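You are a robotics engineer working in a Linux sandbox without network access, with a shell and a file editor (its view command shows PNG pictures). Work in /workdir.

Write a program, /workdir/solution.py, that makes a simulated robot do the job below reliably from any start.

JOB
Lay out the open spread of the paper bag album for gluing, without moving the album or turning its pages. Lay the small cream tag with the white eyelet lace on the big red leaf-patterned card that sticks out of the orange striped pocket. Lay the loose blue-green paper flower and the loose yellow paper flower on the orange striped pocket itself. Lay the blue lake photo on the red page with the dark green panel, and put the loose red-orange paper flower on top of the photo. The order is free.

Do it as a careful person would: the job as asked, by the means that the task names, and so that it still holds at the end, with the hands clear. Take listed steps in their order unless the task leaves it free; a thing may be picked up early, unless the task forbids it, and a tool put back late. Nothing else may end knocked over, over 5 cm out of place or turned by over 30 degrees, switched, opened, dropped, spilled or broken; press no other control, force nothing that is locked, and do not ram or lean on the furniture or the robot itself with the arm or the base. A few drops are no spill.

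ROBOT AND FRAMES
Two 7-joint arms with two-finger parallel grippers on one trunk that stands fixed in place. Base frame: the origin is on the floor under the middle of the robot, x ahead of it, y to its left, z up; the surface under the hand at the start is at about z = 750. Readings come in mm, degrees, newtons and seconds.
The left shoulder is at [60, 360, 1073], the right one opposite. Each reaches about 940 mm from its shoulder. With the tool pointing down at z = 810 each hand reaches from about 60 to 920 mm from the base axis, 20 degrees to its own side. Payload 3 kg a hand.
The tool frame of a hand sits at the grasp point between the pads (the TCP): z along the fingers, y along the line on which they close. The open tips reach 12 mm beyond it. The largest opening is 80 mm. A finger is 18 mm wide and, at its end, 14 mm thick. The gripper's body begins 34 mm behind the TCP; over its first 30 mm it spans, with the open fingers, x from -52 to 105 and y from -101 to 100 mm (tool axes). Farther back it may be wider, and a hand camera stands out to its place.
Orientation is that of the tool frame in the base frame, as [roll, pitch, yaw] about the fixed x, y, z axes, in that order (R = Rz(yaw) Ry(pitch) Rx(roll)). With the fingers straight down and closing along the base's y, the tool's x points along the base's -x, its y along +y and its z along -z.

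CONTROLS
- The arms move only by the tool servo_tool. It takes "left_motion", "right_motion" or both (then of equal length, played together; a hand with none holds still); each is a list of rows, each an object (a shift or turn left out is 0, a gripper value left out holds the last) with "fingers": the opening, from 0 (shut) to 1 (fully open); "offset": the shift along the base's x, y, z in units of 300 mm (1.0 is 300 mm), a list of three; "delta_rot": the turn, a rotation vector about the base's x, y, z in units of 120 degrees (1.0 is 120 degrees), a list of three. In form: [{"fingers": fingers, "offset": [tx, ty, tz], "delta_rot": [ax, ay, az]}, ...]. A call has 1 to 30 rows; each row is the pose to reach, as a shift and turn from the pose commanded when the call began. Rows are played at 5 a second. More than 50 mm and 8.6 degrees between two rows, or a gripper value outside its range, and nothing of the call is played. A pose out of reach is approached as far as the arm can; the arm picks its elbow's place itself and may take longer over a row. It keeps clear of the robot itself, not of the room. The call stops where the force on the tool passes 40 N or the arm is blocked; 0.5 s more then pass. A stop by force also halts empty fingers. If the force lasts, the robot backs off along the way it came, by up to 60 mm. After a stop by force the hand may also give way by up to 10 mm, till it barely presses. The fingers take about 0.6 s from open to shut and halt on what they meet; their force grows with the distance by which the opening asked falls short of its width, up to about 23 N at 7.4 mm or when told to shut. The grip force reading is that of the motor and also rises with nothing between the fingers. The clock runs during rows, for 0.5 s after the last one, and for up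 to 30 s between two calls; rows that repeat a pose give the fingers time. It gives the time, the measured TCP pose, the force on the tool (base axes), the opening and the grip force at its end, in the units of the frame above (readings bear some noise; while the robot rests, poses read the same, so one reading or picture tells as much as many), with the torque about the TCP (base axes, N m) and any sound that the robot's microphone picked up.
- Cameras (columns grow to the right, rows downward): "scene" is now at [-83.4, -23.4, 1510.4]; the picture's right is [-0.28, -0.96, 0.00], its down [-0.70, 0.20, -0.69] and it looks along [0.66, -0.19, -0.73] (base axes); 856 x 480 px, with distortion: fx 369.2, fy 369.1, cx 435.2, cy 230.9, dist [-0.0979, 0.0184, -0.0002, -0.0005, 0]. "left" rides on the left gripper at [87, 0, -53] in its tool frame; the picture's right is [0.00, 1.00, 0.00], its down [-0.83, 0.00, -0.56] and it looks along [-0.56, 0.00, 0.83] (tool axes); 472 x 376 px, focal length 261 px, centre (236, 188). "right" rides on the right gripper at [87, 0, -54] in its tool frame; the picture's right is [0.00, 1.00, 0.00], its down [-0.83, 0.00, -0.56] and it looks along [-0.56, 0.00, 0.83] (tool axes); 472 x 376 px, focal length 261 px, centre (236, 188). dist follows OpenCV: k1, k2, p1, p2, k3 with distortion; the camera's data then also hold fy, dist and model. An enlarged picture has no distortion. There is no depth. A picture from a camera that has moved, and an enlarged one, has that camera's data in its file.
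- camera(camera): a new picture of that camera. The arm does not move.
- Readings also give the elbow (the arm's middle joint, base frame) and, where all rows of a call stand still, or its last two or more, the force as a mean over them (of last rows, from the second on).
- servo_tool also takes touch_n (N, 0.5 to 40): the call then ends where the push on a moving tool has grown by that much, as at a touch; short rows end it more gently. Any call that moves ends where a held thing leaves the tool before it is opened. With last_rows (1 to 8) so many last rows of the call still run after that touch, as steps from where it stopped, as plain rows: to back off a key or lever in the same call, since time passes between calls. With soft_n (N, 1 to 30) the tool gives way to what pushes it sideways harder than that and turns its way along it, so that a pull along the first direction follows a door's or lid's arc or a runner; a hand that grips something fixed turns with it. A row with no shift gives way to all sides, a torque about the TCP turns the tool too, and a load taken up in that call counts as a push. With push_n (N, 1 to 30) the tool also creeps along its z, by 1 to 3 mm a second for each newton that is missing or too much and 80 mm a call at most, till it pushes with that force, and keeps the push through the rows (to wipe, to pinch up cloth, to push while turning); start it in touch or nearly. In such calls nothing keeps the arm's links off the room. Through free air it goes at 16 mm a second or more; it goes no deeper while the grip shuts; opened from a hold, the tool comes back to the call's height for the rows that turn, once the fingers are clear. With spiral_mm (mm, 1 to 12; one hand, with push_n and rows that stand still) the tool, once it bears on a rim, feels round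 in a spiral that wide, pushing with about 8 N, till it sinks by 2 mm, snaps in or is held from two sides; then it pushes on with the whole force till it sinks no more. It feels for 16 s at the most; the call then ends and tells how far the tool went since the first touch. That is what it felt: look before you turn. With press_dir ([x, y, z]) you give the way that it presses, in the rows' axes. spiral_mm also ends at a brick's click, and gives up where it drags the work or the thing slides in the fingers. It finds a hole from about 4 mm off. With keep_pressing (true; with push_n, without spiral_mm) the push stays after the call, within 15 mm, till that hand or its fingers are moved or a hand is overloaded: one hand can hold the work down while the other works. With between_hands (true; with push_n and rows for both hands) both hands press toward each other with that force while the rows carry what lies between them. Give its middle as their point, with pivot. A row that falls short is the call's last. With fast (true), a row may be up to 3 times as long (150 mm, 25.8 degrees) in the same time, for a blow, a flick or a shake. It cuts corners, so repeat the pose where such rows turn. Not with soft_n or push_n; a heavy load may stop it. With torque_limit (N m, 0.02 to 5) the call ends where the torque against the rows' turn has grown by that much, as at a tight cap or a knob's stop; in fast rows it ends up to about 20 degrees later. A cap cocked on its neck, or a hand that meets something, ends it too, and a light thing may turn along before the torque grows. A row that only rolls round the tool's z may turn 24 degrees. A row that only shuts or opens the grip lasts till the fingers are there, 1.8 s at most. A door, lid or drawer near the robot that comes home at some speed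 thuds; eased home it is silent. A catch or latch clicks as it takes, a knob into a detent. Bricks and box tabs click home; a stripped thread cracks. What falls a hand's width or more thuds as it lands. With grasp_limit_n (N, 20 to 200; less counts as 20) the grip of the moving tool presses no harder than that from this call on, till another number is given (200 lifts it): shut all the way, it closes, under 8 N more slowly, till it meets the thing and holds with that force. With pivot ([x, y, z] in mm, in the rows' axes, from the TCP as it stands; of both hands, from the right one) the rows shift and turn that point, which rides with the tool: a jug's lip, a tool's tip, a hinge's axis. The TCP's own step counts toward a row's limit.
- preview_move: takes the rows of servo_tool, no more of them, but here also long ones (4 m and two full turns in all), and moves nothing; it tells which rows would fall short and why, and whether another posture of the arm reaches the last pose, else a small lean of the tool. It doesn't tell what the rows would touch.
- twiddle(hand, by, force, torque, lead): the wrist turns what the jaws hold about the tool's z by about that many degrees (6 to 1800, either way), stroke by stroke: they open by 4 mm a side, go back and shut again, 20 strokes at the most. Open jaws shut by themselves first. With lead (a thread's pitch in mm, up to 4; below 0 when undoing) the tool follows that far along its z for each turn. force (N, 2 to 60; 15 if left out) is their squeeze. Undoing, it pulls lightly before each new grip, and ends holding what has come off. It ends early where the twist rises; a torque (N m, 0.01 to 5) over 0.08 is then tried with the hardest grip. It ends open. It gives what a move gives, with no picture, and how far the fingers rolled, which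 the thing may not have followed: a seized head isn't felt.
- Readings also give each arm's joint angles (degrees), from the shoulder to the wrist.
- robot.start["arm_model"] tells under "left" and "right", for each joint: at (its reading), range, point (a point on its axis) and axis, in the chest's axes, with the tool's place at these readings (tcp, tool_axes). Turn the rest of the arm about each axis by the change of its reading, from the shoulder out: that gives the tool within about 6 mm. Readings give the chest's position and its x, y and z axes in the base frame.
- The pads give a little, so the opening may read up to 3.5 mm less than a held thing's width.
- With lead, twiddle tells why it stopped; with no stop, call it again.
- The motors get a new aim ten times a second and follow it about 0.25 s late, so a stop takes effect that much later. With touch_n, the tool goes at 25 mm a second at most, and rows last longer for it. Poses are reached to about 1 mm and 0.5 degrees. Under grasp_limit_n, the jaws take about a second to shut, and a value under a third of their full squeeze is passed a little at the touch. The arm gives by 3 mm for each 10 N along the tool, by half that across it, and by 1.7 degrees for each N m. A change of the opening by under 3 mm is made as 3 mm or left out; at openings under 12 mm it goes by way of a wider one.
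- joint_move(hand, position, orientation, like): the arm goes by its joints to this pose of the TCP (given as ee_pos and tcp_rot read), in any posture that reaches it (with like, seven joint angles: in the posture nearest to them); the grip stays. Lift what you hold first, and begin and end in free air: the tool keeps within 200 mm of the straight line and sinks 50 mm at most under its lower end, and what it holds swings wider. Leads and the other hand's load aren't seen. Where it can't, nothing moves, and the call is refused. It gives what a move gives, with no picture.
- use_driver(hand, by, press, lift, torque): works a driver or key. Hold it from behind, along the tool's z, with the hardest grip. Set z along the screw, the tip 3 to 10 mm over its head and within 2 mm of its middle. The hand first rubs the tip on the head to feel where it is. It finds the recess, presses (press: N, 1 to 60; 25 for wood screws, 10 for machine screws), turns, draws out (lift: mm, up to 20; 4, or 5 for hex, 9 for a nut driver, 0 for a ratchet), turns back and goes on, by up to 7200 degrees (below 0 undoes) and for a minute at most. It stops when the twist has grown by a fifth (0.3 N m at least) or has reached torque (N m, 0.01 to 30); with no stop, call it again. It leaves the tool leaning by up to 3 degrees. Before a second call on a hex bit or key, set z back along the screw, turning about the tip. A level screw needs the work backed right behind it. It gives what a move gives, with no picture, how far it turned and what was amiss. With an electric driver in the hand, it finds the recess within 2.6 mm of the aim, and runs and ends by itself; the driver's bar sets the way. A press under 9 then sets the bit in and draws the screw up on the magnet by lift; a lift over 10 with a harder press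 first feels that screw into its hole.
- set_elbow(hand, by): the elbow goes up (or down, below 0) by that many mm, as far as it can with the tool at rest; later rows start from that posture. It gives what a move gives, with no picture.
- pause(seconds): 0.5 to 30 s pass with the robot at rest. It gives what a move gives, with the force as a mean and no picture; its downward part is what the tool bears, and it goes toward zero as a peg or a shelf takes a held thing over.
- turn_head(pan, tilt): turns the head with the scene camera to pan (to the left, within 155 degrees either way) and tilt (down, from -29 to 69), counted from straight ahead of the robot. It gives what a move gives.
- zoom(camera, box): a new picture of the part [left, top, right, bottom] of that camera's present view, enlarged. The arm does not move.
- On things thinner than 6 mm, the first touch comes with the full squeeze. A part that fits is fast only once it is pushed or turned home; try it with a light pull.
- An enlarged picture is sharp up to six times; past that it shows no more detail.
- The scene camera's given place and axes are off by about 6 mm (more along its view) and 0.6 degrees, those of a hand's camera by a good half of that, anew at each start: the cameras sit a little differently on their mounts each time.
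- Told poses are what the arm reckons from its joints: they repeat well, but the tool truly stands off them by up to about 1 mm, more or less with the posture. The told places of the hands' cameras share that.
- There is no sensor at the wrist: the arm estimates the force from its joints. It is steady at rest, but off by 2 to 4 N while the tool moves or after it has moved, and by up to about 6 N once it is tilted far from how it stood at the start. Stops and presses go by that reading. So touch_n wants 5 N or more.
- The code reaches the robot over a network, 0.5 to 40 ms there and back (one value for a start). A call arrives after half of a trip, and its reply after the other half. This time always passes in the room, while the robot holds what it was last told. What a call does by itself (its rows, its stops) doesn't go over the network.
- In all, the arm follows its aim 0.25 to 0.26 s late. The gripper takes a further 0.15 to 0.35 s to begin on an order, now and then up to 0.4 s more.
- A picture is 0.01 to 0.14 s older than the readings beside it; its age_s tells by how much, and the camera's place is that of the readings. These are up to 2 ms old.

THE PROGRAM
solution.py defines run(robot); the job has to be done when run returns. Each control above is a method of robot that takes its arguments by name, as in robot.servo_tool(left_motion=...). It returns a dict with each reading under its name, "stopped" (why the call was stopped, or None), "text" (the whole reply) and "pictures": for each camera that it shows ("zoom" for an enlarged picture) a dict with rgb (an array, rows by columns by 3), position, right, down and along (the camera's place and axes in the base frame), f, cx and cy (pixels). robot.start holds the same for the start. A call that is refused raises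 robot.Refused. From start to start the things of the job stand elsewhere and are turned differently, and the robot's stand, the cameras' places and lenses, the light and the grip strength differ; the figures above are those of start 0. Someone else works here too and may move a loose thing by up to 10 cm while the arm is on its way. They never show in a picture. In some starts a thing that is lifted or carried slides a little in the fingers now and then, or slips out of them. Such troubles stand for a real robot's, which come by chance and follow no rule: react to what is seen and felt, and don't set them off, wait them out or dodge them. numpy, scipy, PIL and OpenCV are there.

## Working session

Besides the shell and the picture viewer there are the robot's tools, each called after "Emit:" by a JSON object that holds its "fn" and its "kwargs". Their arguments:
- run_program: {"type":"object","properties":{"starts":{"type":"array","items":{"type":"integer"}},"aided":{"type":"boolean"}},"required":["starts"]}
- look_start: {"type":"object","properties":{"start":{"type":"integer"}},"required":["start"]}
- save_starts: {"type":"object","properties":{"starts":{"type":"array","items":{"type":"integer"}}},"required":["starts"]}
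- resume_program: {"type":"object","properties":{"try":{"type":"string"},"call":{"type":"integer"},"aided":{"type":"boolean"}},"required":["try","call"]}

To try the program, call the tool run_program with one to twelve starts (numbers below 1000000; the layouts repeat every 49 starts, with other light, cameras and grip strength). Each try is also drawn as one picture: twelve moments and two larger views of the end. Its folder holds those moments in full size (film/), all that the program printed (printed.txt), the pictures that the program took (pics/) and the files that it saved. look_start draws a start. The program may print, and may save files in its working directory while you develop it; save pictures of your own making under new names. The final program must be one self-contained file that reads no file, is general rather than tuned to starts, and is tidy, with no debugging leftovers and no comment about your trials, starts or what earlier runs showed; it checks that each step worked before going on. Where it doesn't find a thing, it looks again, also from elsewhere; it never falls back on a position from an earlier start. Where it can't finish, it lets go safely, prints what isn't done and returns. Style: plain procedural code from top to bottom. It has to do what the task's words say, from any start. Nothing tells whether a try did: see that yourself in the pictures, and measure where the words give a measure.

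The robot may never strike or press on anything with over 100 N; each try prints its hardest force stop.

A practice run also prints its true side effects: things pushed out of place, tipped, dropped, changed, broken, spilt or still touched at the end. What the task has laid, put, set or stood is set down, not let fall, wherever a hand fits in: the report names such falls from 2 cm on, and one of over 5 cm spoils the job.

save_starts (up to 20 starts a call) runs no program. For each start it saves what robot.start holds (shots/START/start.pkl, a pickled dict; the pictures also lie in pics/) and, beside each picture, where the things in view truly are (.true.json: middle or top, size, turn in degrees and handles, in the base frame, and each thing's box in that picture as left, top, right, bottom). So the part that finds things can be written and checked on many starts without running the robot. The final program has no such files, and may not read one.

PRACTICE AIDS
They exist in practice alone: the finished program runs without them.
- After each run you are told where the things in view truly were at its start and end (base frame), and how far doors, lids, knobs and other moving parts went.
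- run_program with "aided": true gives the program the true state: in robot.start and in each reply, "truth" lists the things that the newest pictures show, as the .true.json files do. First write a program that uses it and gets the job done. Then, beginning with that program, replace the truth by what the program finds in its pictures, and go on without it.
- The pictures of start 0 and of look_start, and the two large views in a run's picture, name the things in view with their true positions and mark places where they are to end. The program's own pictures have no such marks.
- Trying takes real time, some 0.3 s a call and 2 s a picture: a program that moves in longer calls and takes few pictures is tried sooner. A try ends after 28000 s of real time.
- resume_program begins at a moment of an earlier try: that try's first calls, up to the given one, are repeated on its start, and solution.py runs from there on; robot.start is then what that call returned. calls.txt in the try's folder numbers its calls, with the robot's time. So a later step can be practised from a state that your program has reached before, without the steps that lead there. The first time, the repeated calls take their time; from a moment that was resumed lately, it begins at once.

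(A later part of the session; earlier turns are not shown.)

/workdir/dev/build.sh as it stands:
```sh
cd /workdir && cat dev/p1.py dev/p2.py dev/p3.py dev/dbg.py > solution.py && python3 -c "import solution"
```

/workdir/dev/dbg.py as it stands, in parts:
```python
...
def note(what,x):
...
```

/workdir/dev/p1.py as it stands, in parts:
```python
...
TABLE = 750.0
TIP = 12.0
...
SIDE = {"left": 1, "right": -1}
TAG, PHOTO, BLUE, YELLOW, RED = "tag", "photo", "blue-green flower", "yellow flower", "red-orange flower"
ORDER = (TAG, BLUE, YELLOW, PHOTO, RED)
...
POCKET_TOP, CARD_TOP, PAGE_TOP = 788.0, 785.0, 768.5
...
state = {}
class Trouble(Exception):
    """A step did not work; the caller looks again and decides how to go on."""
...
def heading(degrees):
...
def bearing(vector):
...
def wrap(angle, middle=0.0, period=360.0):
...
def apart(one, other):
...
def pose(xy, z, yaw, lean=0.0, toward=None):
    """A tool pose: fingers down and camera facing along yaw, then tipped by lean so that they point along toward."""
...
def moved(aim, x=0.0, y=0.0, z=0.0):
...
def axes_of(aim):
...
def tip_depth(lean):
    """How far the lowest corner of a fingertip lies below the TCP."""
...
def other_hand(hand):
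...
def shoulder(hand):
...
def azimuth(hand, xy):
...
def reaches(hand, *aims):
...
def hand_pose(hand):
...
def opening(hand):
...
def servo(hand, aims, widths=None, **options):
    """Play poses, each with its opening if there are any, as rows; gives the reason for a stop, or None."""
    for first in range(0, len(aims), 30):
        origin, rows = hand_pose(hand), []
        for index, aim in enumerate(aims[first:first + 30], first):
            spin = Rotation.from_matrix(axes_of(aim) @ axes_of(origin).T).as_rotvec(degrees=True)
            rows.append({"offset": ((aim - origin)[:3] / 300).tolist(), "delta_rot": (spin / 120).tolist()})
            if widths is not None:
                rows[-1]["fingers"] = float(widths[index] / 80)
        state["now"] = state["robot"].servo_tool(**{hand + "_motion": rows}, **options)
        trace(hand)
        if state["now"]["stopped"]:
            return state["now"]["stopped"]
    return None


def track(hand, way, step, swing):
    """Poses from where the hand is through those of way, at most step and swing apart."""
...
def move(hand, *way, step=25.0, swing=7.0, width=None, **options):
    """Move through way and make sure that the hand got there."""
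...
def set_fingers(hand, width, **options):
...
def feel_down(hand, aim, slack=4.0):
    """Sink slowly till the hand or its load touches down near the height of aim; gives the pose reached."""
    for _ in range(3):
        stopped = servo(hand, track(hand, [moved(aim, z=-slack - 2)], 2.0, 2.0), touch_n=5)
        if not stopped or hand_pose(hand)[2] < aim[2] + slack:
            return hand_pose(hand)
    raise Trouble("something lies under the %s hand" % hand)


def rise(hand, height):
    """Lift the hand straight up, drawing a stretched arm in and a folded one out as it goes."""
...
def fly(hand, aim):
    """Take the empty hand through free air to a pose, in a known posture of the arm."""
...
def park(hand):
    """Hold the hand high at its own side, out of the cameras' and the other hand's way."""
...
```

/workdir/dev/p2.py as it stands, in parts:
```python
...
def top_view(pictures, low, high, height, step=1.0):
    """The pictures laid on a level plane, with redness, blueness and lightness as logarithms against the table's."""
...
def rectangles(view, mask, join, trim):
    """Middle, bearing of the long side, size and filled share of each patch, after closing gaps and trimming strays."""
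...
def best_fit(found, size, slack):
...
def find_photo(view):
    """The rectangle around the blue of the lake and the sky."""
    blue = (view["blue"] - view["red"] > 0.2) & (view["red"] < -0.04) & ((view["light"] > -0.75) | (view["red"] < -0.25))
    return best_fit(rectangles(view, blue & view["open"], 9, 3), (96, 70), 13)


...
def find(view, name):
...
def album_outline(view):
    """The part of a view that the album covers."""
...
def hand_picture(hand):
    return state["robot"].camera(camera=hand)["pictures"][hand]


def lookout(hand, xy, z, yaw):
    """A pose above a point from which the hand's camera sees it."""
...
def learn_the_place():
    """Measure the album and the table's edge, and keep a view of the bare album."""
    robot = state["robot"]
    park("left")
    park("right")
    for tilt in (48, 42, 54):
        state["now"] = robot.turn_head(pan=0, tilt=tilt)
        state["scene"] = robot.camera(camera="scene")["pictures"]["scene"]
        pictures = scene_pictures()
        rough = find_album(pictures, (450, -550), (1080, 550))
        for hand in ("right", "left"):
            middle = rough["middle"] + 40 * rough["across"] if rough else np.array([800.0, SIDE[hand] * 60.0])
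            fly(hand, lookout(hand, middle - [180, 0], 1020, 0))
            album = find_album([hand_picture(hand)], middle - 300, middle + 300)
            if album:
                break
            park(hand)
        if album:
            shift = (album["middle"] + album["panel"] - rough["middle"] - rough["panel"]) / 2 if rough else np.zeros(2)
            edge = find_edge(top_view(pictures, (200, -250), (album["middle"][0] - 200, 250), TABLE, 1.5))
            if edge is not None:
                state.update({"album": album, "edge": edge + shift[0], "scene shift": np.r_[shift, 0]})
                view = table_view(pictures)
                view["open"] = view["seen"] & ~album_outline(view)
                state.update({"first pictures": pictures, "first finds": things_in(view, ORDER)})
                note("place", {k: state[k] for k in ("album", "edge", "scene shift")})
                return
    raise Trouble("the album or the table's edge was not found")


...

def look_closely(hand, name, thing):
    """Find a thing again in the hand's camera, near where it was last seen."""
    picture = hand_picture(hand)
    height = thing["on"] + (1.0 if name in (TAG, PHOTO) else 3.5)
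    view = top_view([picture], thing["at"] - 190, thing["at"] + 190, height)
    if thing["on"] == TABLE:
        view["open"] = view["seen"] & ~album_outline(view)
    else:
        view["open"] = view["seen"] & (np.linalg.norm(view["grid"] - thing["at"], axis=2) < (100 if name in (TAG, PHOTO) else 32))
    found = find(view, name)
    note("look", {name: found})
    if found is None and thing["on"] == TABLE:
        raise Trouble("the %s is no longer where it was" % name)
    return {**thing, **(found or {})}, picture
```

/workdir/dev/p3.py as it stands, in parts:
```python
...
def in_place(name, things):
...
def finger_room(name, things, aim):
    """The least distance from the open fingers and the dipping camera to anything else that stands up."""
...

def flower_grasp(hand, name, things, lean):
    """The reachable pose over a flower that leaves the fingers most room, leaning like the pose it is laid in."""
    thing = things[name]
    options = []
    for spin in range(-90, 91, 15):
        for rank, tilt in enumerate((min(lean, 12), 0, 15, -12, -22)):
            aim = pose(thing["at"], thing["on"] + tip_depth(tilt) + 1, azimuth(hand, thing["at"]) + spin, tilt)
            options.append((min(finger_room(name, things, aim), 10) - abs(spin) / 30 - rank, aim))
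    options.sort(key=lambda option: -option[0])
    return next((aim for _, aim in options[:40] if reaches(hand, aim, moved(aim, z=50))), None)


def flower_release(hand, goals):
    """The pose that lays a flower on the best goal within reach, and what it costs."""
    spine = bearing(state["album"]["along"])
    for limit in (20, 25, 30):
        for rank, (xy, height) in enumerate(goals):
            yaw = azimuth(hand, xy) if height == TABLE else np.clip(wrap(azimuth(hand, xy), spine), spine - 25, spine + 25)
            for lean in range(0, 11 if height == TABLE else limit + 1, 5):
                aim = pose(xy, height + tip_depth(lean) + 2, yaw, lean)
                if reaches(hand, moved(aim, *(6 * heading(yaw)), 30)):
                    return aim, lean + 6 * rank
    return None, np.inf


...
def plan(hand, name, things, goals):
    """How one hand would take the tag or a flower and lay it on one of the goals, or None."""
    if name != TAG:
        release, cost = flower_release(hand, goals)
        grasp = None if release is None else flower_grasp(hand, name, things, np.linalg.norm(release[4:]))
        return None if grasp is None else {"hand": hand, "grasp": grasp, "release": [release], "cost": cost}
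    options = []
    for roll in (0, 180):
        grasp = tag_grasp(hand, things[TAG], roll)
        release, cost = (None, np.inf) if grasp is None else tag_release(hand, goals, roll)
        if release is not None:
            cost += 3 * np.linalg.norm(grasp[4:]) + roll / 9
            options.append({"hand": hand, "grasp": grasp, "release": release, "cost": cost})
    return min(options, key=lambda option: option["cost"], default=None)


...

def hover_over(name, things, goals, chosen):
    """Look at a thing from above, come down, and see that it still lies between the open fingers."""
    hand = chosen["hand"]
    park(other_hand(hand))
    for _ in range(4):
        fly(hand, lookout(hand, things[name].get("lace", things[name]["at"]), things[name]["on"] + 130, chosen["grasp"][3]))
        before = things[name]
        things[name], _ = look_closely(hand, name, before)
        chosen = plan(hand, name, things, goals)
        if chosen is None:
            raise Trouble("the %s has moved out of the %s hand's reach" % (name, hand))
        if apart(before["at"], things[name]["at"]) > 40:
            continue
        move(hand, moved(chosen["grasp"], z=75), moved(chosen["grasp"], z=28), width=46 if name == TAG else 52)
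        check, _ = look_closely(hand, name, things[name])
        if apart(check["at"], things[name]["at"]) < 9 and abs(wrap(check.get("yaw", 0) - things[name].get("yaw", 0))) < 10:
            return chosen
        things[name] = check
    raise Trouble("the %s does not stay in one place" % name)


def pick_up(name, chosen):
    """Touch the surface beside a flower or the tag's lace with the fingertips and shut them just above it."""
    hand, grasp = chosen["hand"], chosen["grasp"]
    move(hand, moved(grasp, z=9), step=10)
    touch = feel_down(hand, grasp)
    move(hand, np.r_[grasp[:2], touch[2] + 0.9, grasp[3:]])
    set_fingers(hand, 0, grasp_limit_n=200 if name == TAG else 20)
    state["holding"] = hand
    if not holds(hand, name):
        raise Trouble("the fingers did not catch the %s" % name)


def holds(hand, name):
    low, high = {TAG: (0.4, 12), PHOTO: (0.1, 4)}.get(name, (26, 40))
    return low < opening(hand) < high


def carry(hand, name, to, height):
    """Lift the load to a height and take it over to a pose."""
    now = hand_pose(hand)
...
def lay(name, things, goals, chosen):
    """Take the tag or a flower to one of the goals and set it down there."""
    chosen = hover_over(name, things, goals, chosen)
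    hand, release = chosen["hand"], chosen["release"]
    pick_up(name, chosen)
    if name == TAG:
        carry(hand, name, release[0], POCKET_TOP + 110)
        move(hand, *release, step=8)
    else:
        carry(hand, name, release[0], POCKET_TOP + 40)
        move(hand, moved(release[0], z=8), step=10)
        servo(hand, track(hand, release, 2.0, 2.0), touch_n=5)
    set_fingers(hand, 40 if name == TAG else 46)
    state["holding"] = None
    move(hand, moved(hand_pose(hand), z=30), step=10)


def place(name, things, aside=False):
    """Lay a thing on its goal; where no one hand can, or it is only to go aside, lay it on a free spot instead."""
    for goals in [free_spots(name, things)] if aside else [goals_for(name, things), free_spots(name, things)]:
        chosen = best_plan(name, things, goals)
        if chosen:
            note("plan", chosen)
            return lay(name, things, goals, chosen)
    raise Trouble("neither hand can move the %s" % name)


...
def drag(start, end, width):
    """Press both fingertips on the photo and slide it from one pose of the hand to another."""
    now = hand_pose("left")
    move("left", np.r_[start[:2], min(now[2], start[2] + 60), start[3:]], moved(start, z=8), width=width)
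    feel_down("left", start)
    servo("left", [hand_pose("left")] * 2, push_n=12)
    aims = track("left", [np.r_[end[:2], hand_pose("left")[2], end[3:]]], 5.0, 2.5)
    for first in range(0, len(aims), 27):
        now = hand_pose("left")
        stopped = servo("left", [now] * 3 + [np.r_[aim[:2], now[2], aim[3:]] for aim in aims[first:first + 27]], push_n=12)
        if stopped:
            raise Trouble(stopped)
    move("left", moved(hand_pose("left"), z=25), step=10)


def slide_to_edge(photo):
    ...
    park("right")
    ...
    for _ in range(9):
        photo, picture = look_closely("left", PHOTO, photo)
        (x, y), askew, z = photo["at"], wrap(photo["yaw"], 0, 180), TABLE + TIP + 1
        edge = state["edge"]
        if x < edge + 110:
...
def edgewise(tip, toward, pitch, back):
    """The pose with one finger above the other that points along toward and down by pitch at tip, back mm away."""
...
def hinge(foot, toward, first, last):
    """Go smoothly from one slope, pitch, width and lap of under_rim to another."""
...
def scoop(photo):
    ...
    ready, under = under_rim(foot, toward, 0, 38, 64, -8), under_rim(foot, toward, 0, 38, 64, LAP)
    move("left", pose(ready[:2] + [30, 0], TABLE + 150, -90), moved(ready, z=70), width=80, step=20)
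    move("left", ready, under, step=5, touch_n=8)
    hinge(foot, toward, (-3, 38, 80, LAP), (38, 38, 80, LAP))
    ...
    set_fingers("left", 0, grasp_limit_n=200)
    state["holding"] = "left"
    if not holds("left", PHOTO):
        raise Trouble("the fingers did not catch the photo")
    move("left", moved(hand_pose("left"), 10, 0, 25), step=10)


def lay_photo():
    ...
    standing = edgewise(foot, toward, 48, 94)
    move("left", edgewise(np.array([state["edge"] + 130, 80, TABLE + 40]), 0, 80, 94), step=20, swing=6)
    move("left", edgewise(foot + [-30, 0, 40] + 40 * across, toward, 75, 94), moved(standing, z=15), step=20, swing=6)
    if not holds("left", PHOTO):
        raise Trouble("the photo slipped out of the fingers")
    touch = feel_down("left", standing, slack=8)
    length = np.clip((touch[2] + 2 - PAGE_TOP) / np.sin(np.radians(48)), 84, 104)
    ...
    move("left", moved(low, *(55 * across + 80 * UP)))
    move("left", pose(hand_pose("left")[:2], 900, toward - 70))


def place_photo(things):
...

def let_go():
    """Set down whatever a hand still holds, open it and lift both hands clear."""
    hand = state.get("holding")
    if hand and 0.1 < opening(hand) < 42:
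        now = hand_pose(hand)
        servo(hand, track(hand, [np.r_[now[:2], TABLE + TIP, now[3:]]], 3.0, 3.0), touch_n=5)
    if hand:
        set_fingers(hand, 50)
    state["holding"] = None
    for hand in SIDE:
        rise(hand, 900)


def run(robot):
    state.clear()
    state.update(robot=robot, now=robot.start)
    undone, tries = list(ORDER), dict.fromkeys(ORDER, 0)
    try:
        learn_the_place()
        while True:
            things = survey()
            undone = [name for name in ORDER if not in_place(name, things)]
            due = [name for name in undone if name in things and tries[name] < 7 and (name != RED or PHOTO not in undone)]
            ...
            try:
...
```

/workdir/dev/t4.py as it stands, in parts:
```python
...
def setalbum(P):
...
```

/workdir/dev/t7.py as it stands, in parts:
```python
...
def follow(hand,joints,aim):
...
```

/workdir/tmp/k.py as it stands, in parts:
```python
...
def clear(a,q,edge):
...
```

```bash
cd /workdir && python3 - <<'E'
def sub(f,old,new,count=1):
    s=open(f).read(); assert s.count(old)>=1,(f,old); open(f,'w').write(s.replace(old,new))
def between(f,a,b,new):
    s=open(f).read(); i=s.index(a); j=s.index(b,i) if b else len(s); open(f,'w').write(s[:i]+new+s[j:])
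p1,p2,p3='dev/p1.py','dev/p2.py','dev/p3.py'
sub(p1,'''        if state["now"]["stopped"]:
            return state["now"]["stopped"]
''','''        stopped = state["now"]["stopped"]
        if stopped and "left the tool" in stopped:
            state["fell"].add(state.pop("holding", (hand, None))[1])
            raise Trouble("it slipped out of the fingers")
        if stopped:
            return stopped
''')
sub(p1,'[moved(aim, z=-slack - 2)], 2.0, 2.0), touch_n=5)','[moved(aim, z=-slack - 2)], 1.0, 2.0), touch_n=5)')
sub(p2,'''    blue = (view["blue"] - view["red"] > 0.2) & (view["red"] < -0.04) & ((view["light"] > -0.75) | (view["red"] < -0.25))
    return best_fit(rectangles(view, blue & view["open"], 9, 3), (96, 70), 13)
''','''    doubtful = (view["grid"][..., 0] < state["edge"] + 8) | (view["light"] < -0.75)
    limit = np.where(doubtful, np.clip(0.25 * view["light"] - 0.14, -0.22, -0.04), -0.04)
    blue = (view["blue"] - view["red"] > 0.2) & (view["red"] < limit)
    return best_fit(rectangles(view, blue & view["open"], 9, 3), (96, 70), 13)
''')
sub(p2,'''    return state["robot"].camera(camera=hand)["pictures"][hand]
''','''    picture = state["robot"].camera(camera=hand)["pictures"][hand]
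    error = axes_of(hand_pose(hand)) @ state["camera error"][hand]
    return {**picture, "position": np.array(picture["position"]) - error}
''')
between(p2,'def look_closely(',None,'''def look_closely(hand, name, thing, picture=None):
    """Find a thing again in the hand's camera, near where it was last seen; gives None if it is not there."""
    height = thing["on"] + (1.0 if name in (TAG, PHOTO) else 3.5)
    view = top_view([picture or hand_picture(hand)], thing["at"] - 190, thing["at"] + 190, height)
    if thing["on"] == TABLE:
        view["open"] = view["seen"] & ~album_outline(view)
    else:
        view["open"] = view["seen"] & (np.linalg.norm(view["grid"] - thing["at"], axis=2) < (100 if name in (TAG, PHOTO) else 32))
    found = find(view, name)
    note("look", {name: found})
    return found and {**thing, **found}


def true_up(hand, things):
    """Learn how the hand's camera really sits, from how far a flower seems to move as the hand turns half round over it."""
    flowers = [name for name in (BLUE, RED, YELLOW) if name in things and things[name]["on"] == TABLE]
    for name in sorted(flowers, key=lambda name: abs(apart(things[name]["at"], shoulder(hand)) - 560)) * 2:
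        aims = [pose(things[name]["at"], TABLE + 130, azimuth(hand, things[name]["at"]) + SIDE[hand] * spin) for spin in (60, -120)]
        seen = []
        for aim in aims if reaches(hand, *aims) else []:
            fly(hand, aim)
            seen.append(look_closely(hand, name, things[name]))
        if len(seen) == 2 and all(seen) and apart(seen[0]["at"], seen[1]["at"]) < 18:
            state["camera error"][hand] = axes_of(aims[1]).T @ np.r_[seen[1]["at"] - seen[0]["at"], 0] / 2
            note("camera error", state["camera error"][hand])
            break
    park(hand)


''')
between(p3,'def flower_grasp(','def flower_release(','''def flower_grasp(hand, name, things):
    """The most upright pose over a flower that is in reach and leaves the fingers room."""
    thing = things[name]
    options = []
    for spin in range(-90, 91, 15):
        yaw = azimuth(hand, thing["at"]) + spin
        for lean in (0, -6, 6, -12, 12, -20):
            xy = thing["at"] - TIP * np.sin(np.radians(lean)) * heading(yaw)
            aim = pose(xy, thing["on"] + tip_depth(lean) + 0.5, yaw, lean)
            options.append((min(finger_room(name, things, aim), 10) - abs(spin) / 30 - abs(lean) / 2, aim))
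    options.sort(key=lambda option: -option[0])
    return next((aim for _, aim in options[:50] if reaches(hand, aim, moved(aim, z=50))), None)


''')
sub(p3,'''aim = pose(xy, height + tip_depth(lean) + 2, yaw, lean)''','''aim = pose(xy - lean / 6 * heading(yaw), height + tip_depth(lean) + 2 + lean / 10, yaw, lean)''')
sub(p3,'''flower_grasp(hand, name, things, np.linalg.norm(release[4:]))
        return None if grasp is None else {"hand": hand, "grasp": grasp, "release": [release], "cost": cost}''',
'''flower_grasp(hand, name, things)
        if grasp is None:
            return None
        return {"hand": hand, "grasp": grasp, "release": [release], "cost": cost + 2 * np.linalg.norm(grasp[4:])}''')
between(p3,'def hover_over(','def place(name','''def hover_over(name, things, goals, chosen):
    """Look at a thing from above, come down, and see that it still lies between the open fingers."""
    hand = chosen["hand"]
    park(other_hand(hand))
    for again in range(4):
        before = things[name]
        fly(hand, lookout(hand, before.get("lace", before["at"]), before["on"] + 130, chosen["grasp"][3]))
        thing = things[name] = look_closely(hand, name, before) or (before if before["on"] != TABLE else None)
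        chosen = thing and plan(hand, name, things, goals)
        if not chosen:
            raise Trouble("it is no longer where the %s hand can take it" % hand)
        if apart(before["at"], thing["at"]) > 30:
            continue
        move(hand, moved(chosen["grasp"], z=75), moved(chosen["grasp"], z=28), width=46 if name == TAG else 52)
        check = look_closely(hand, name, thing)
        if check and apart(check["at"], thing["at"]) < 9 and abs(wrap(check.get("yaw", 0) - thing.get("yaw", 0))) < 10:
            return chosen
        if again and apart(before["at"], thing["at"]) < 4 and not (check and apart(check["at"], thing["at"]) > 20):
            return chosen
    raise Trouble("it does not stay in one place")


def pick_up(name, chosen):
    """Touch the surface beside a flower or the tag's lace with the fingertips and shut them there."""
    hand, grasp = chosen["hand"], chosen["grasp"]
    move(hand, moved(grasp, z=7), step=10)
    touch = feel_down(hand, grasp)
    move(hand, np.r_[grasp[:2], touch[2] + 0.3, grasp[3:]])
    set_fingers(hand, 0, grasp_limit_n=200 if name == TAG else 20)
    state["holding"] = (hand, name)
    if not holds(hand, name):
        raise Trouble("the fingers did not catch it")


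def holds(hand, name):
    low, high = (0.4, 12) if name == TAG else (26, 40)
    return low < opening(hand) < high


def carry(hand, name, to, height):
    """Lift the load to a height and take it over to a pose."""
    now = hand_pose(hand)
    outward = heading(azimuth(hand, now)) * np.clip(345 - apart(now, shoulder(hand)), 0, 30)
    move(hand, moved(now, z=20), moved(now, *outward, max(height - now[2], 25)), step=12)
    move(hand, np.r_[to[:2], max(height, to[2]), to[3:]], step=20, swing=6)
    if not holds(hand, name):
        state["fell"].add(name)
        raise Trouble("it slipped out of the fingers")


def lay(name, things, goals, chosen):
    """Take the tag or a flower to one of the goals and set it down there."""
    chosen = hover_over(name, things, goals, chosen)
    hand, release = chosen["hand"], chosen["release"]
    pick_up(name, chosen)
    if name == TAG:
        carry(hand, name, release[0], POCKET_TOP + 110)
        move(hand, *release, step=8)
    else:
        carry(hand, name, release[0], max(chosen["grasp"][2], release[0][2]) + 25)
        move(hand, moved(release[0], z=6), step=10)
        servo(hand, track(hand, release, 1.0, 2.0), touch_n=5)
    set_fingers(hand, 40 if name == TAG else 46)
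    del state["holding"]
    state["fell"].discard(name)
    move(hand, moved(hand_pose(hand), z=30), step=10)


''')
sub(p3,'''        photo, picture = look_closely("left", PHOTO, photo)
''','''        picture = hand_picture("left")
        photo = look_closely("left", PHOTO, photo, picture)
        if photo is None:
            raise Trouble("it is no longer where it was")
''')
sub(p3,'moved(start, z=8), width=width)','moved(start, z=6), width=width)')
sub(p3,'''    move("left", pose(ready[:2] + [30, 0], TABLE + 150, -90), moved(ready, z=70), width=80, step=20)
''','''    fly("left", pose(ready[:2] + [30, 0], TABLE + 150, -90))
    move("left", moved(ready, z=70), width=80, step=20)
''')
sub(p3,'''    state["holding"] = "left"
    if not holds("left", PHOTO):
        raise Trouble("the fingers did not catch the photo")
    move("left", moved(hand_pose("left"), 10, 0, 25), step=10)
''','''    state["holding"] = ("left", PHOTO)
    move("left", moved(hand_pose("left"), 15, 0, 20), step=8)
    if opening("left") > 3 or look_closely("left", PHOTO, photo):
        raise Trouble("the fingers did not catch it")
''')
sub(p3,'''    move("left", edgewise(np.array([state["edge"] + 130, 80, TABLE + 40]), 0, 80, 94), step=20, swing=6)
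    move("left", edgewise(foot + [-30, 0, 40] + 40 * across, toward, 75, 94), moved(standing, z=15), step=20, swing=6)
    if not holds("left", PHOTO):
        raise Trouble("the photo slipped out of the fingers")
''','''    move("left", edgewise(np.array([state["edge"] + 190, 60, TABLE + 30]), 0, 68, 94),
         edgewise(foot + [-20, 0, 25] + 35 * across, toward / 2, 66, 94), moved(standing, z=13), step=20, swing=6)
''')
sub(p3,'''    state["holding"] = None
    hinge(''','''    del state["holding"]
    hinge(''')
sub(p3,'''    move("left", pose(hand_pose("left")[:2], 900, toward - 70))
''','''    move("left", pose(hand_pose("left")[:2], 900, toward - 70))
    state["fell"].discard(PHOTO)
''')
between(p3,'def let_go(','def run(','''def let_go():
    """Set down whatever a hand still holds, open it and lift both hands clear."""
    hand, name = state.pop("holding", (None, None))
    if hand:
        state["now"] = state["robot"].pause(seconds=1)
        if name == PHOTO or holds(hand, name):
            now = hand_pose(hand)
            servo(hand, track(hand, [np.r_[now[:2], TABLE + TIP, now[3:]]], 2.0, 2.0), touch_n=5)
        set_fingers(hand, 50)
    for hand in SIDE:
        rise(hand, 900)


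''')
sub(p3,'''    state.update(robot=robot, now=robot.start)
''','''    state.update({"robot": robot, "now": robot.start, "fell": set(), "camera error": dict.fromkeys(SIDE, np.zeros(3))})
''')
sub(p3,'''        learn_the_place()
        while True:''','''        learn_the_place()
        for hand in SIDE:
            true_up(hand, state["first finds"])
        while True:''')
sub(p2,'''            if edge is not None:
                state.update(''','''            if edge is not None:
                park(hand)
                state.update(''')
E
sh dev/build.sh; cat >> dev/t7.py <<'E'
print()
for P in ((760,-83),(760,17),(810,-83),(860,-83),(860,17)):
    setalbum(P); across=np.r_[state['album']['across'],0]
    foot,toward=np.r_[state["album"]["panel"], PAGE_TOP] - 51 * across, bearing(-across)
    a=edgewise(np.array([state['edge']+75,20,775]),0,38,94); b=edgewise(foot+[0,0,13],toward,48,94)
    m=edgewise(np.array([state["edge"] + 190, 60, TABLE + 30]), 0, 68, 94); m2=edgewise(foot + [-20, 0, 25] + 35 * across, toward / 2, 66, 94)
    j,_=follow('left',np.array([39,14,17,146,-107,47,64.]),a); o=[]
    for k,aim in enumerate(np.vstack([np.linspace(a,m,20,endpoint=False),np.linspace(m,m2,20,endpoint=False),np.linspace(m2,b,21)])):
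        j,e=follow('left',j,aim)
        if k%15==0: o.append(str([int(x) for x in j]).replace(' ','')+(f'!{e:.0f}' if e else ''))
    print(P,*o)
E
python3 dev/t7.py | tail -5
```

```text
(760, -83) [43,12,21,151,-101,50,67] [27,11,10,143,-85,19,28] [9,19,16,132,-51,10,-33] [-15,36,36,119,-42,8,-78] [-35,61,54,112,-48,7,-116]
(760, 17) [43,12,21,151,-101,50,67] [27,11,10,143,-85,19,28] [4,17,15,137,-51,6,-38] [-32,35,43,126,-39,7,-91] [-50,63,59,118,-44,12,-128]
(810, -83) [39,14,17,147,-107,47,65] [24,15,8,136,-83,17,21] [4,25,20,124,-48,13,-39] [-16,43,38,109,-41,14,-83] [-32,67,56,102,-44,14,-122]
(860, -83) [36,17,14,142,-111,44,62] [21,20,8,130,-79,17,14] [0,32,23,114,-46,18,-45] [-15,50,40,97,-40,20,-88] [-28,72,58,89,-40,21,-128]
(860, 17) [36,17,14,142,-111,44,62] [21,20,8,130,-79,17,14] [-5,29,24,119,-45,14,-49] [-28,48,44,104,-38,19,-98] [-41,72,61,95,-38,24,-137]
```

```bash
cd /workdir && cat >> dev/t7.py <<'E'
print()
for P in ((760,-83),(760,17),(810,-83),(860,-83),(860,17)):
    setalbum(P); across=np.r_[state['album']['across'],0]; along=np.r_[state['album']['along'],0]
    foot,toward=np.r_[state["album"]["panel"], PAGE_TOP] - 51 * across, bearing(-across)
    a=edgewise(np.array([state['edge']+75,20,775]),0,38,94); b=edgewise(foot+[0,0,12],toward,48,94)
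    m=edgewise(np.array([state["edge"] + 170, 50, TABLE + 25]), 0, 68, 94); m2=edgewise(foot + [0, 0, 12] -125 * along, toward , 50, 94)
    j,_=follow('left',np.array([39,14,17,146,-107,47,64.]),a); o=[]
    for k,aim in enumerate(np.vstack([np.linspace(a,m,20,endpoint=False),np.linspace(m,m2,20,endpoint=False),np.linspace(m2,b,21)])):
        j,e=follow('left',j,aim)
        if k%10==0 and k>10: o.append(str([int(x) for x in j]).replace(' ','')+(f'!{e:.0f}' if e else ''))
    print(P,*o)
E
python3 dev/t7.py | tail -5
```

```text
(760, -83) [22,12,12,142,-64,16,4] [9,22,14,134,-68,-3,-31] [-21,45,41,122,-78,-6,-72] [-34,58,53,118,-69,5,-92] [-39,68,59,110,-63,13,-106]
(760, 17) [22,12,12,142,-64,16,4] [5,20,12,138,-72,-7,-32] [-47,51,54,132,-74,1,-91] [-53,63,60,125,-66,11,-107] [-54,71,64,116,-61,19,-118]
(810, -83) [18,16,13,135,-60,17,-2] [0,28,24,128,-57,1,-46] [-27,53,49,117,-62,2,-92] [-33,63,55,110,-58,10,-105] [-35,71,60,100,-54,18,-116]
(860, -83) [14,21,15,128,-57,18,-9] [-6,34,30,121,-51,6,-56] [-27,60,52,109,-55,8,-103] [-30,68,57,100,-51,16,-114] [-30,76,61,89,-48,23,-124]
(860, 17) [14,21,15,128,-57,18,-9] [-14,32,33,125,-50,4,-61] [-44,61,58,117,-54,12,-114] [-45,69,61,107,-50,19,-124] [-43,76,64,94,-46,27,-133]
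```

```bash
cd /workdir && cat > dev/ed.py <<'E'
def sub(f,old,new):
    s=open(f).read(); assert s.count(old)>=1,(f,old); open(f,'w').write(s.replace(old,new))
def between(f,a,b,new):
    s=open(f).read(); i=s.index(a); j=s.index(b,i) if b else len(s); open(f,'w').write(s[:i]+new+s[j:])
p1,p2,p3='/workdir/dev/p1.py','/workdir/dev/p2.py','/workdir/dev/p3.py'
E
python3 - <<'E'
exec(open('dev/ed.py').read())
sub(p3,'''    move("left", edgewise(np.array([state["edge"] + 190, 60, TABLE + 30]), 0, 68, 94),
         edgewise(foot + [-20, 0, 25] + 35 * across, toward / 2, 66, 94), moved(standing, z=13), step=20, swing=6)
''','''    move("left", edgewise(np.array([state["edge"] + 170, 50, TABLE + 25]), 0, 68, 94),
         moved(standing, *(-125 * state["album"]["along"]), 12), moved(standing, z=12), step=20, swing=6)
''')
sub(p3,'''undone = [name for name in ORDER if not in_place(name, things)]''','''undone = [name for name in ORDER if not in_place(name, things) or name in state["fell"] - {PHOTO}]''')
sub(p3,'''    state["fell"].discard(PHOTO)
''','')
E
sh dev/build.sh
```

```text
(no output)
```

Emit:
{"fn": "run_program", "kwargs": {"starts": [6,15,4,9], "aided": true}}

```text
start 6: the program ran to its end; ended at 337 s after 217 calls; force stops 0; side effects: none; picture: runs/019_start6/film.png
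truly, at the start (base frame, mm): paper flower middle [651.0, 251.0, 752.0], turned -51.0 degrees; striped album page middle [860.0, -33.0, 782.0], turned to -0.0 degrees (shut 0.0, open 180.0); lace tag middle [452.0, -77.0, 751.0], turned 107.0 degrees; floral pull-out card middle [904.0, -112.0, 784.0], turned -66.0 degrees; old lake photo middle [508.0, 292.0, 750.0], turned 99.0 degrees; red album page middle [794.0, 113.0, 766.0], turned to 180.5 degrees (shut 0.0, open 180.0); paper flower middle [498.0, -209.0, 752.0], turned -32.0 degrees; paper flower middle [544.0, 17.0, 752.0], turned -62.0 degrees; chipboard card middle [745.0, 345.0, 750.0], turned -87.0 degrees; album tie middle [809.0, -157.0, 753.0]; album tie middle [793.0, 231.0, 752.0]; journal card middle [785.0, 129.0, 766.0], turned 114.0 degrees; album tie middle [828.0, -180.0, 753.0]; album tie middle [812.0, 223.0, 752.0]; album cover middle [792.0, 113.0, 756.0], turned to 180.5 degrees (shut 0.0, open 180.0); grid craft mat middle [859.0, -179.0, 751.0], turned -90.0 degrees
truly, at the end (base frame, mm): paper flower middle [850.0, -30.0, 790.0], turned -87.0 degrees; striped album page middle [860.0, -33.0, 782.0], turned to -0.0 degrees (shut 0.0, open 180.0); lace tag middle [876.0, -119.0, 785.0], turned -175.0 degrees; floral pull-out card middle [904.0, -111.0, 784.0], turned -66.0 degrees; old lake photo middle [793.0, 102.0, 769.0], turned 113.0 degrees; red album page middle [794.0, 113.0, 766.0], turned to 180.5 degrees (shut 0.0, open 180.0); paper flower middle [807.0, -48.0, 790.0], turned -24.0 degrees; paper flower middle [799.0, 96.0, 772.0], turned -40.0 degrees; colored pencil middle [535.0, 734.0, 753.0], turned -117.0 degrees; colored pencil middle [548.0, 801.0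, 753.0], turned -103.0 degrees; rubber stamp middle [725.0, -475.0, 764.0], turned -84.0 degrees; embosser crank middle [747.0, -740.0, 867.0], turned to 0.0 degrees (shut 0.0, open 1800.0); torn blotted tag middle [728.0, 615.0, 750.0], turned -76.0 degrees; chipboard offcut middle [542.0, -848.0, 752.0], turned -42.0 degrees; colored pencil middle [556.0, 844.0, 753.0], turned -97.0 degrees; chipboard tag middle [735.0, 480.0, 750.0], turned -2.0 degrees
truly, parts that move: striped album page turns from 0 (shut) to 180 (open) degrees: -0 at the start, -0 to -0 on the way, -0 at the end; red album page turns from 0 (shut) to 180 (open) degrees: 180.5 at the start, 180.5 to 180.5 on the way, 180.5 at the end; album cover turns from 0 (shut) to 180 (open) degrees: 180.5 at the start, 180.4 to 180.5 on the way, 180.5 at the end; olive album page turns from 0 (shut) to 180 (open) degrees: -0 at the start, -0 to -0 on the way, -0 at the end; brown album page turns from 0 (shut) to 180 (open) degrees: -0 at the start, -0 to -0 on the way, -0 at the end; embosser crank turns from 0 (shut) to 1800 (open) degrees: 0 at the start, 0 to 0 on the way, 0 at the end
tag: it is no longer where the right hand can take it
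tag: it is no longer where the right hand can take it
photo: it slipped out of the fingers
red-orange flower: it slipped out of the fingers
All five things lie in their places.

start 15: the program ran to its end; ended at 230 s after 136 calls; force stops 0; side effects: none; picture: runs/019_start15/film.png
truly, at the start (base frame, mm): paper flower middle [446.0, 5.0, 752.0], turned 134.0 degrees; striped album page middle [860.0, -33.0, 782.0], turned to -0.0 degrees (shut 0.0, open 180.0); lace tag middle [497.0, -147.0, 751.0], turned 62.0 degrees; floral pull-out card middle [904.0, -112.0, 784.0], turned -66.0 degrees; old lake photo middle [588.0, 250.0, 750.0], turned 56.0 degrees; red album page middle [794.0, 113.0, 766.0], turned to 180.5 degrees (shut 0.0, open 180.0); paper flower middle [643.0, -140.0, 752.0], turned 129.0 degrees; paper flower middle [630.0, -250.0, 752.0], turned 105.0 degrees; eyelet lace middle [520.0, -98.0, 754.0], its own corners [[520.0, -128.0, 759.0], [547.0, -85.0, 754.0], [523.0, -67.0, 755.0], [493.0, -115.0, 757.0]], 72% lying open; chipboard card middle [745.0, 345.0, 750.0], turned -87.0 degrees; journal card middle [785.0, 129.0, 766.0], turned 114.0 degrees; album tie middle [809.0, -157.0, 753.0]; album tie middle [793.0, 231.0, 752.0]; album cover middle [792.0, 113.0, 756.0], turned to 180.5 degrees (shut 0.0, open 180.0); album tie middle [828.0, -180.0, 753.0]; album tie middle [812.0, 223.0, 752.0]
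truly, at the end (base frame, mm): paper flower middle [845.0, -19.0, 790.0], turned 113.0 degrees; striped album page middle [860.0, -33.0, 782.0], turned to -0.0 degrees (shut 0.0, open 180.0); lace tag middle [871.0, -103.0, 786.0], turned -171.0 degrees; floral pull-out card middle [904.0, -111.0, 784.0], turned -66.0 degrees; old lake photo middle [782.0, 107.0, 769.0], turned -67.0 degrees; red album page middle [794.0, 113.0, 766.0], turned to 180.5 degrees (shut 0.0, open 180.0); paper flower middle [796.0, -40.0, 790.0], turned 131.0 degrees; paper flower middle [773.0, 108.0, 772.0], turned 127.0 degrees; colored pencil middle [535.0, 734.0, 753.0], turned -117.0 degrees; colored pencil middle [548.0, 801.0, 753.0], turned -103.0 degrees; rubber stamp middle [725.0, -475.0, 764.0], turned -84.0 degrees; embosser crank middle [747.0, -740.0, 867.0], turned to 0.0 degrees (shut 0.0, open 1800.0); torn blotted tag middle [728.0, 615.0, 750.0], turned -76.0 degrees; chipboard offcut middle [542.0, -848.0, 752.0], turned -42.0 degrees; colored pencil middle [556.0, 844.0, 753.0], turned -97.0 degrees; chipboard offcut middle [540.0, -850.0, 750.0], turned -78.0 degrees
truly, parts that move: striped album page turns from 0 (shut) to 180 (open) degrees: -0 at the start, -0 to -0 on the way, -0 at the end; red album page turns from 0 (shut) to 180 (open) degrees: 180.5 at the start, 180.5 to 180.5 on the way, 180.5 at the end; album cover turns from 0 (shut) to 180 (open) degrees: 180.5 at the start, 179.2 to 180.5 on the way, 180.5 at the end; embosser crank turns from 0 (shut) to 1800 (open) degrees: 0 at the start, 0 to 0 on the way, 0 at the end; olive album page turns from 0 (shut) to 180 (open) degrees: -0 at the start, -0 to -0 on the way, -0 at the end; brown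 album page turns from 0 (shut) to 180 (open) degrees: -0 at the start, -0 to -0 on the way, -0 at the end
All five things lie in their places.

start 4: the program ran to its end; ended at 258 s after 162 calls; force stops 0; side effects: none; picture: runs/019_start4/film.png
truly, at the start (base frame, mm): paper flower middle [625.0, -65.0, 752.0], turned -89.0 degrees; striped album page middle [860.0, 17.0, 782.0], turned to -0.0 degrees (shut 0.0, open 180.0); lace tag middle [527.0, -117.0, 751.0], turned 136.0 degrees; floral pull-out card middle [904.0, -61.0, 784.0], turned -66.0 degrees; old lake photo middle [490.0, 183.0, 750.0], turned -44.0 degrees; red album page middle [794.0, 163.0, 766.0], turned to 180.5 degrees (shut 0.0, open 180.0); paper flower middle [618.0, -281.0, 752.0], turned 141.0 degrees; paper flower middle [482.0, 63.0, 752.0], turned -145.0 degrees; rubber stamp middle [725.0, -425.0, 764.0], turned -84.0 degrees; rubber stamp middle [785.0, -422.0, 764.0], turned -95.0 degrees; eyelet lace middle [486.0, -81.0, 754.0], its own corners [[515.0, -89.0, 759.0], [481.0, -52.0, 754.0], [457.0, -71.0, 755.0], [495.0, -112.0, 757.0]], 72% lying open; journal card middle [785.0, 180.0, 766.0], turned 114.0 degrees; album cover middle [792.0, 163.0, 756.0], turned to 180.5 degrees (shut 0.0, open 180.0); album tie middle [809.0, -107.0, 753.0]; album tie middle [793.0, 281.0, 752.0]; album tie middle [828.0, -130.0, 753.0]
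truly, at the end (base frame, mm): paper flower middle [845.0, 25.0, 790.0], turned -57.0 degrees; striped album page middle [860.0, 17.0, 782.0], turned to -0.0 degrees (shut 0.0, open 180.0); lace tag middle [866.0, -52.0, 786.0], turned -167.0 degrees; floral pull-out card middle [904.0, -61.0, 784.0], turned -66.0 degrees; old lake photo middle [788.0, 159.0, 769.0], turned -67.0 degrees; red album page middle [794.0, 163.0, 766.0], turned to 180.5 degrees (shut 0.0, open 180.0); paper flower middle [803.0, 7.0, 790.0], turned 160.0 degrees; paper flower middle [787.0, 159.0, 772.0], turned -111.0 degrees; colored pencil middle [535.0, 784.0, 753.0], turned -117.0 degrees; chipboard offcut middle [542.0, -798.0, 752.0], turned -42.0 degrees; chipboard offcut middle [540.0, -800.0, 750.0], turned -78.0 degrees; embosser crank middle [748.0, -690.0, 867.0], turned to 0.0 degrees (shut 0.0, open 1800.0); chipboard offcut middle [552.0, -808.0, 751.0], turned -112.0 degrees; rubber stamp middle [725.0, -425.0, 764.0], turned -84.0 degrees; chipboard tag middle [735.0, 530.0, 750.0], turned -2.0 degrees; colored pencil middle [548.0, 851.0, 753.0], turned -103.0 degrees
truly, parts that move: striped album page turns from 0 (shut) to 180 (open) degrees: -0 at the start, -0 to -0 on the way, -0 at the end; red album page turns from 0 (shut) to 180 (open) degrees: 180.5 at the start, 180.5 to 180.5 on the way, 180.5 at the end; album cover turns from 0 (shut) to 180 (open) degrees: 180.5 at the start, 180 to 180.5 on the way, 180.5 at the end; embosser crank turns from 0 (shut) to 1800 (open) degrees: 0 at the start, 0 to 0 on the way, 0 at the end; olive album page turns from 0 (shut) to 180 (open) degrees: -0 at the start, -0 to -0 on the way, -0 at the end; brown album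 page turns from 0 (shut) to 180 (open) degrees: -0 at the start, -0 to -0 on the way, -0 at the end
All five things lie in their places.

start 9: the program ran to its end; ended at 238 s after 145 calls; force stops 0; side effects: none; picture: runs/019_start9/film.png
truly, at the start (base frame, mm): paper flower middle [448.0, -27.0, 752.0], turned -25.0 degrees; striped album page middle [860.0, 17.0, 782.0], turned to -0.0 degrees (shut 0.0, open 180.0); lace tag middle [516.0, -218.0, 751.0], turned -95.0 degrees; floral pull-out card middle [904.0, -61.0, 784.0], turned -66.0 degrees; old lake photo middle [507.0, 451.0, 750.0], turned -127.0 degrees; red album page middle [794.0, 163.0, 766.0], turned to 180.5 degrees (shut 0.0, open 180.0); paper flower middle [548.0, 69.0, 752.0], turned 123.0 degrees; paper flower middle [653.0, 199.0, 752.0], turned 162.0 degrees; chipboard card middle [745.0, 395.0, 750.0], turned -87.0 degrees; album tie middle [793.0, 281.0, 752.0]; eyelet lace middle [513.0, -272.0, 754.0], its own corners [[502.0, -244.0, 759.0], [494.0, -294.0, 754.0], [523.0, -301.0, 755.0], [531.0, -246.0, 757.0]], 72% lying open; journal card middle [785.0, 180.0, 766.0], turned 114.0 degrees; album tie middle [809.0, -107.0, 753.0]; album tie middle [812.0, 274.0, 752.0]; album tie middle [828.0, -130.0, 753.0]; album cover middle [792.0, 163.0, 756.0], turned to 180.5 degrees (shut 0.0, open 180.0)
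truly, at the end (base frame, mm): paper flower middle [853.0, 32.0, 790.0], turned 17.0 degrees; striped album page middle [860.0, 17.0, 782.0], turned to -0.0 degrees (shut 0.0, open 180.0); lace tag middle [864.0, -51.0, 786.0], turned -159.0 degrees; floral pull-out card middle [904.0, -61.0, 784.0], turned -66.0 degrees; old lake photo middle [786.0, 163.0, 769.0], turned 113.0 degrees; red album page middle [794.0, 163.0, 766.0], turned to 180.5 degrees (shut 0.0, open 180.0); paper flower middle [811.0, 14.0, 790.0], turned 152.0 degrees; paper flower middle [784.0, 165.0, 772.0], turned 176.0 degrees; colored pencil middle [535.0, 784.0, 753.0], turned -117.0 degrees; chipboard offcut middle [542.0, -798.0, 752.0], turned -42.0 degrees; chipboard offcut middle [540.0, -800.0, 750.0], turned -78.0 degrees; embosser crank middle [748.0, -690.0, 867.0], turned to 0.0 degrees (shut 0.0, open 1800.0); chipboard offcut middle [552.0, -808.0, 751.0], turned -112.0 degrees; rubber stamp middle [725.0, -425.0, 764.0], turned -84.0 degrees; chipboard tag middle [735.0, 530.0, 750.0], turned -2.0 degrees; colored pencil middle [548.0, 851.0, 753.0], turned -103.0 degrees
truly, parts that move: striped album page turns from 0 (shut) to 180 (open) degrees: -0 at the start, -0 to -0 on the way, -0 at the end; red album page turns from 0 (shut) to 180 (open) degrees: 180.5 at the start, 180.5 to 180.5 on the way, 180.5 at the end; album cover turns from 0 (shut) to 180 (open) degrees: 180.5 at the start, 179.6 to 180.5 on the way, 180.5 at the end; olive album page turns from 0 (shut) to 180 (open) degrees: -0 at the start, -0 to -0 on the way, -0 at the end; brown album page turns from 0 (shut) to 180 (open) degrees: -0 at the start, -0 to -0 on the way, -0 at the end; embosser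 crank turns from 0 (shut) to 1800 (open) degrees: 0 at the start, 0 to 0 on the way, 0 at the end
All five things lie in their places.
```

```bash
cd /workdir; for s in 6 15 4 9; do grep 'camera error' runs/019_start$s/trace.txt | tr '\n' ' '; echo; done; python3 dev/tr.py 019_start6 28 52 170 | grep '##' | cut -c1-170; grep -n 'left the tool' runs/019_start6/trace.txt | cut -c1-60; python3 dev/tr.py 019_start6 205 240 170 | cut -c1-200 | grep -A8 -B6 'left the'
```

```text
## camera error [2.9 0.8 0. ] ## camera error [-2.4 -2.6  0. ] 
## camera error [1.5 0.6 0. ] ## camera error [4.9 0.4 0. ] 
## camera error [-4.5  0.1  0. ] ## camera error [ 1.6 -0.8  0. ] 
## camera error [-4.6 -1.2  0. ] ## camera error [3.9 1.4 0. ] 
## look {red-orange flower:{at:[544.3 20.7] score:0.97}}
## camera error [-2.4 -2.6 0. ]
## survey {tag:{at:[460.3 -82.9] yaw:-71.57 score:1136.25 size:[61.7 41.3] lace:[439.8 -32.8] on:750.0} blue-green flower:{at:[656.4 244.5] score:0.99 on:750.0} yellow fl
## plan {hand:right grasp:[439.8 -32.8 763. -71.6 0. -0. ] release:[ 882.3 -111.8 897.4 16.8 19.1 5.8] cost:32.0}
## look {tag:{at:[452.7 -78.4] yaw:-72.35 score:1194.0 size:[59. 39.8] lace:[430.9 -28.7]}}
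## look {tag:{at:[445.1 -61.3] yaw:-45.0 score:963.0 size:[52.3 38.9] lace:[414.2 -15.8]}}
## look {tag:None}
217:l t 200.5 [555.4, -110.4, 788.5] [-43.   0.  -0.] F [-0.
313:l t 307.8 [658.4, -22.4, 808.0] [-26.  -0.   0.] F [-1.6
```

```bash
cd /workdir && python3 dev/tr.py 019_start6 30 62 140 | cut -c1-190 | grep -v '## plan' | tail -22; python3 dev/tr.py 019_start6 190 203 150 | cut -c1-170 | tail -7;  python3 dev/tr.py 019_start6 300 311 150 | cut -c1-170 | tail -6; ls runs/019_start6/pics/*right.png | sed -n 5,12p | tr '\n' ' '
```

```text
r t 32.2 [552.6,11.2,880.5] [157. -0. 0.] F [0.8,-2.7,3.1] w 80.0 0.1 J [34,26,2 [(flower,[544,17,752],-62.0,0)]
## look {red-orange flower:{at:[544.3 20.7] score:0.97}}
## camera error [-2.4 -2.6 0. ]
r t 35.7 [399.7,-540.5,1020.8] [-25. 0. -0.] F [1.7,0.0,0.8] w 80.0 0.0 J [-27,-25,0,152,0,52,-2]
## survey {tag:{at:[460.3 -82.9] yaw:-71.57 score:1136.25 size:[61.7 41.3] lace:[439.8 -32.8] on:750.0} blue-green flower:{at:[656.4 244.5] score:0.99 on:750.0} yellow flower:{at:[ 508.3 -21
r t 40.0 [440.1,-32.4,880.4] [-72. 0. -0.] F [2.3,-0.1,2.6] w 80.0 0.1 J [38,10,2,137,-1,32,113]
## look {tag:{at:[452.7 -78.4] yaw:-72.35 score:1194.0 size:[59. 39.8] lace:[430.9 -28.7]}}
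r t 46.5 [430.8,-29.6,790.8] [108. -0. -0.] F [1.3,-1.1,2.2] w 46.0 0.0 J [19,25 [(cetag,[452,-77,751],107.0,0),(flower,[544,17,752],-62.0,0)]
## look {tag:{at:[445.1 -61.3] yaw:-45.0 score:963.0 size:[52.3 38.9] lace:[414.2 -15.8]}}
r t 47.8 [430.6,-30.1,879.9] [108. 0. -0.] F [2.1,0.6,1.7] w 46.0 0.2 J [12,11,28,138,-10,32,-58]
r t 49.3 [431.3,-28.7,880.0] [108. 0. -0.] F [1.6,0.1,1.6] w 46.0 0.1 J [39,10,2,138,-1,32,-65]
## look {tag:None}
r t 50.3 [431.2,-29.2,900.4] [108. 0. -0.] F [0.5,-0.2,-0.7] w 46.0 0.0 J [39,7,2,137,0,34,-65]
r t 52.9 [399.7,-540.6,1020.3] [-25. 0. 0.] F [2.5,0.1,1.9] w 46.0 0.0 J [-27,-25,0,152,0,52,-2]
## survey {tag:{at:[460. -83.] yaw:-71.57 score:1125.0 size:[61.2 40.8] lace:[440.3 -32.6] on:750.0} blue-green flower:{at:[656.4 245. ] score:0.98 on:750.0} yellow flower:{at:[ 508.1 -212.8
r t 57.2 [439.9,-32.3,880.3] [-71. -0. 0.] F [-0.2,-1.2,0.9] w 46.0 0.0 J [37,10,3,137,0,32,112]
## look {tag:{at:[453.6 -78.6] yaw:-74.74 score:1138.0 size:[59.4 39.9] lace:[432.4 -28.4]}}
l t 191.7 [544.3,17.3,769.8] [-35. 0. 0.] F [1.7,-1.7,1.4] w 51.9 0.0 J [34,36,1,116,-1,27 [(flower,[544,17,752],-62.0,0)]
l t 194.6 [543.7,17.7,761.9] [-35. -0. -0.] F [-0.1,-1.2,0.7] w 51.9 0.1 J [34,37,1,115,-1 [(flower,[544,17,752],-62.0,0)]
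l t 195.3 [543.7,17.7,761.9] [-35. -0. -0.] F [-0.1,-1.1,0.7] w 51.9 0.0 J [34,37,1,115,-1 [(flower,[544,17,752],-62.0,0)]
l t 197.2 [543.7,17.7,761.9] [-35. -0. -0.] F [-0.1,-1.2,0.8] w 34.4 16.9 J [34,37,1,115,- [(flower,[544,17,753],-62.0,0)]
l t 198.3 [543.5,18.2,789.6] [-35. -0. -0.] F [0.4,-1.3,0.0] w 34.4 16.9 J [33,33,1,116,-1 [(flower,[544,17,780],-62.0,0)]
l t 200.5 [555.4,-110.4,788.5] [-43. 0. -0.] F [-0.7,-0.9,-0.2] w 30.7 0.0 J [40,45,3,94,- [(flower,[555,-112,752],-79.0,0)]
l t 202.0 [555.9,-110.1,899.9] [-43. 0. -0.] F [-1.3,-1.0,0.5] w 0.0 14.6 J [39,34,4,95,-3,50,2]
l t 301.9 [555.3,-111.8,761.8] [-44. -0. 0.] F [-0.4,-0.3,0.5] w 51.9 0.0 J [42,49,1,92,-1 [(flower,[555,-112,752],-79.0,0)]
l t 302.6 [554.5,-110.8,761.9] [-44. -0. -0.] F [-0.2,-0.6,1.1] w 51.9 0.1 J [42,48,1,92,- [(flower,[555,-112,752],-79.0,0)]
l t 304.6 [554.9,-111.1,762.0] [-43. 0. -0.] F [0.6,-0.8,0.3] w 33.4 17.0 J [42,48,1,93,-1 [(flower,[555,-113,753],-79.0,1)]
l t 306.1 [554.7,-111.1,808.2] [-43. 0. 0.] F [0.4,-1.3,-0.1] w 33.4 16.7 J [42,43,1,94,-1 [(flower,[555,-113,799],-79.0,1)]
l t 307.8 [658.4,-22.4,808.0] [-26. -0. 0.] F [-1.6,-0.5,0.2] w 29.4 0.0 J [34,47,-2,86,2, [(flower,[634,-44,752],-66.0,0)]
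l t 309.2 [658.9,-21.8,900.2] [-26. -0. 0.] F [-0.6,-1.0,-0.8] w 4.4 0.1 J [34,39,-2,86,1,54,5]
runs/019_start6/pics/030_right.png runs/019_start6/pics/033_right.png runs/019_start6/pics/036_right.png runs/019_start6/pics/044_right.png runs/019_start6/pics/047_right.png runs/019_start6/pics/050_right.png runs/019_start6/pics/058_right.png runs/019_start6/pics/061_right.png 
```

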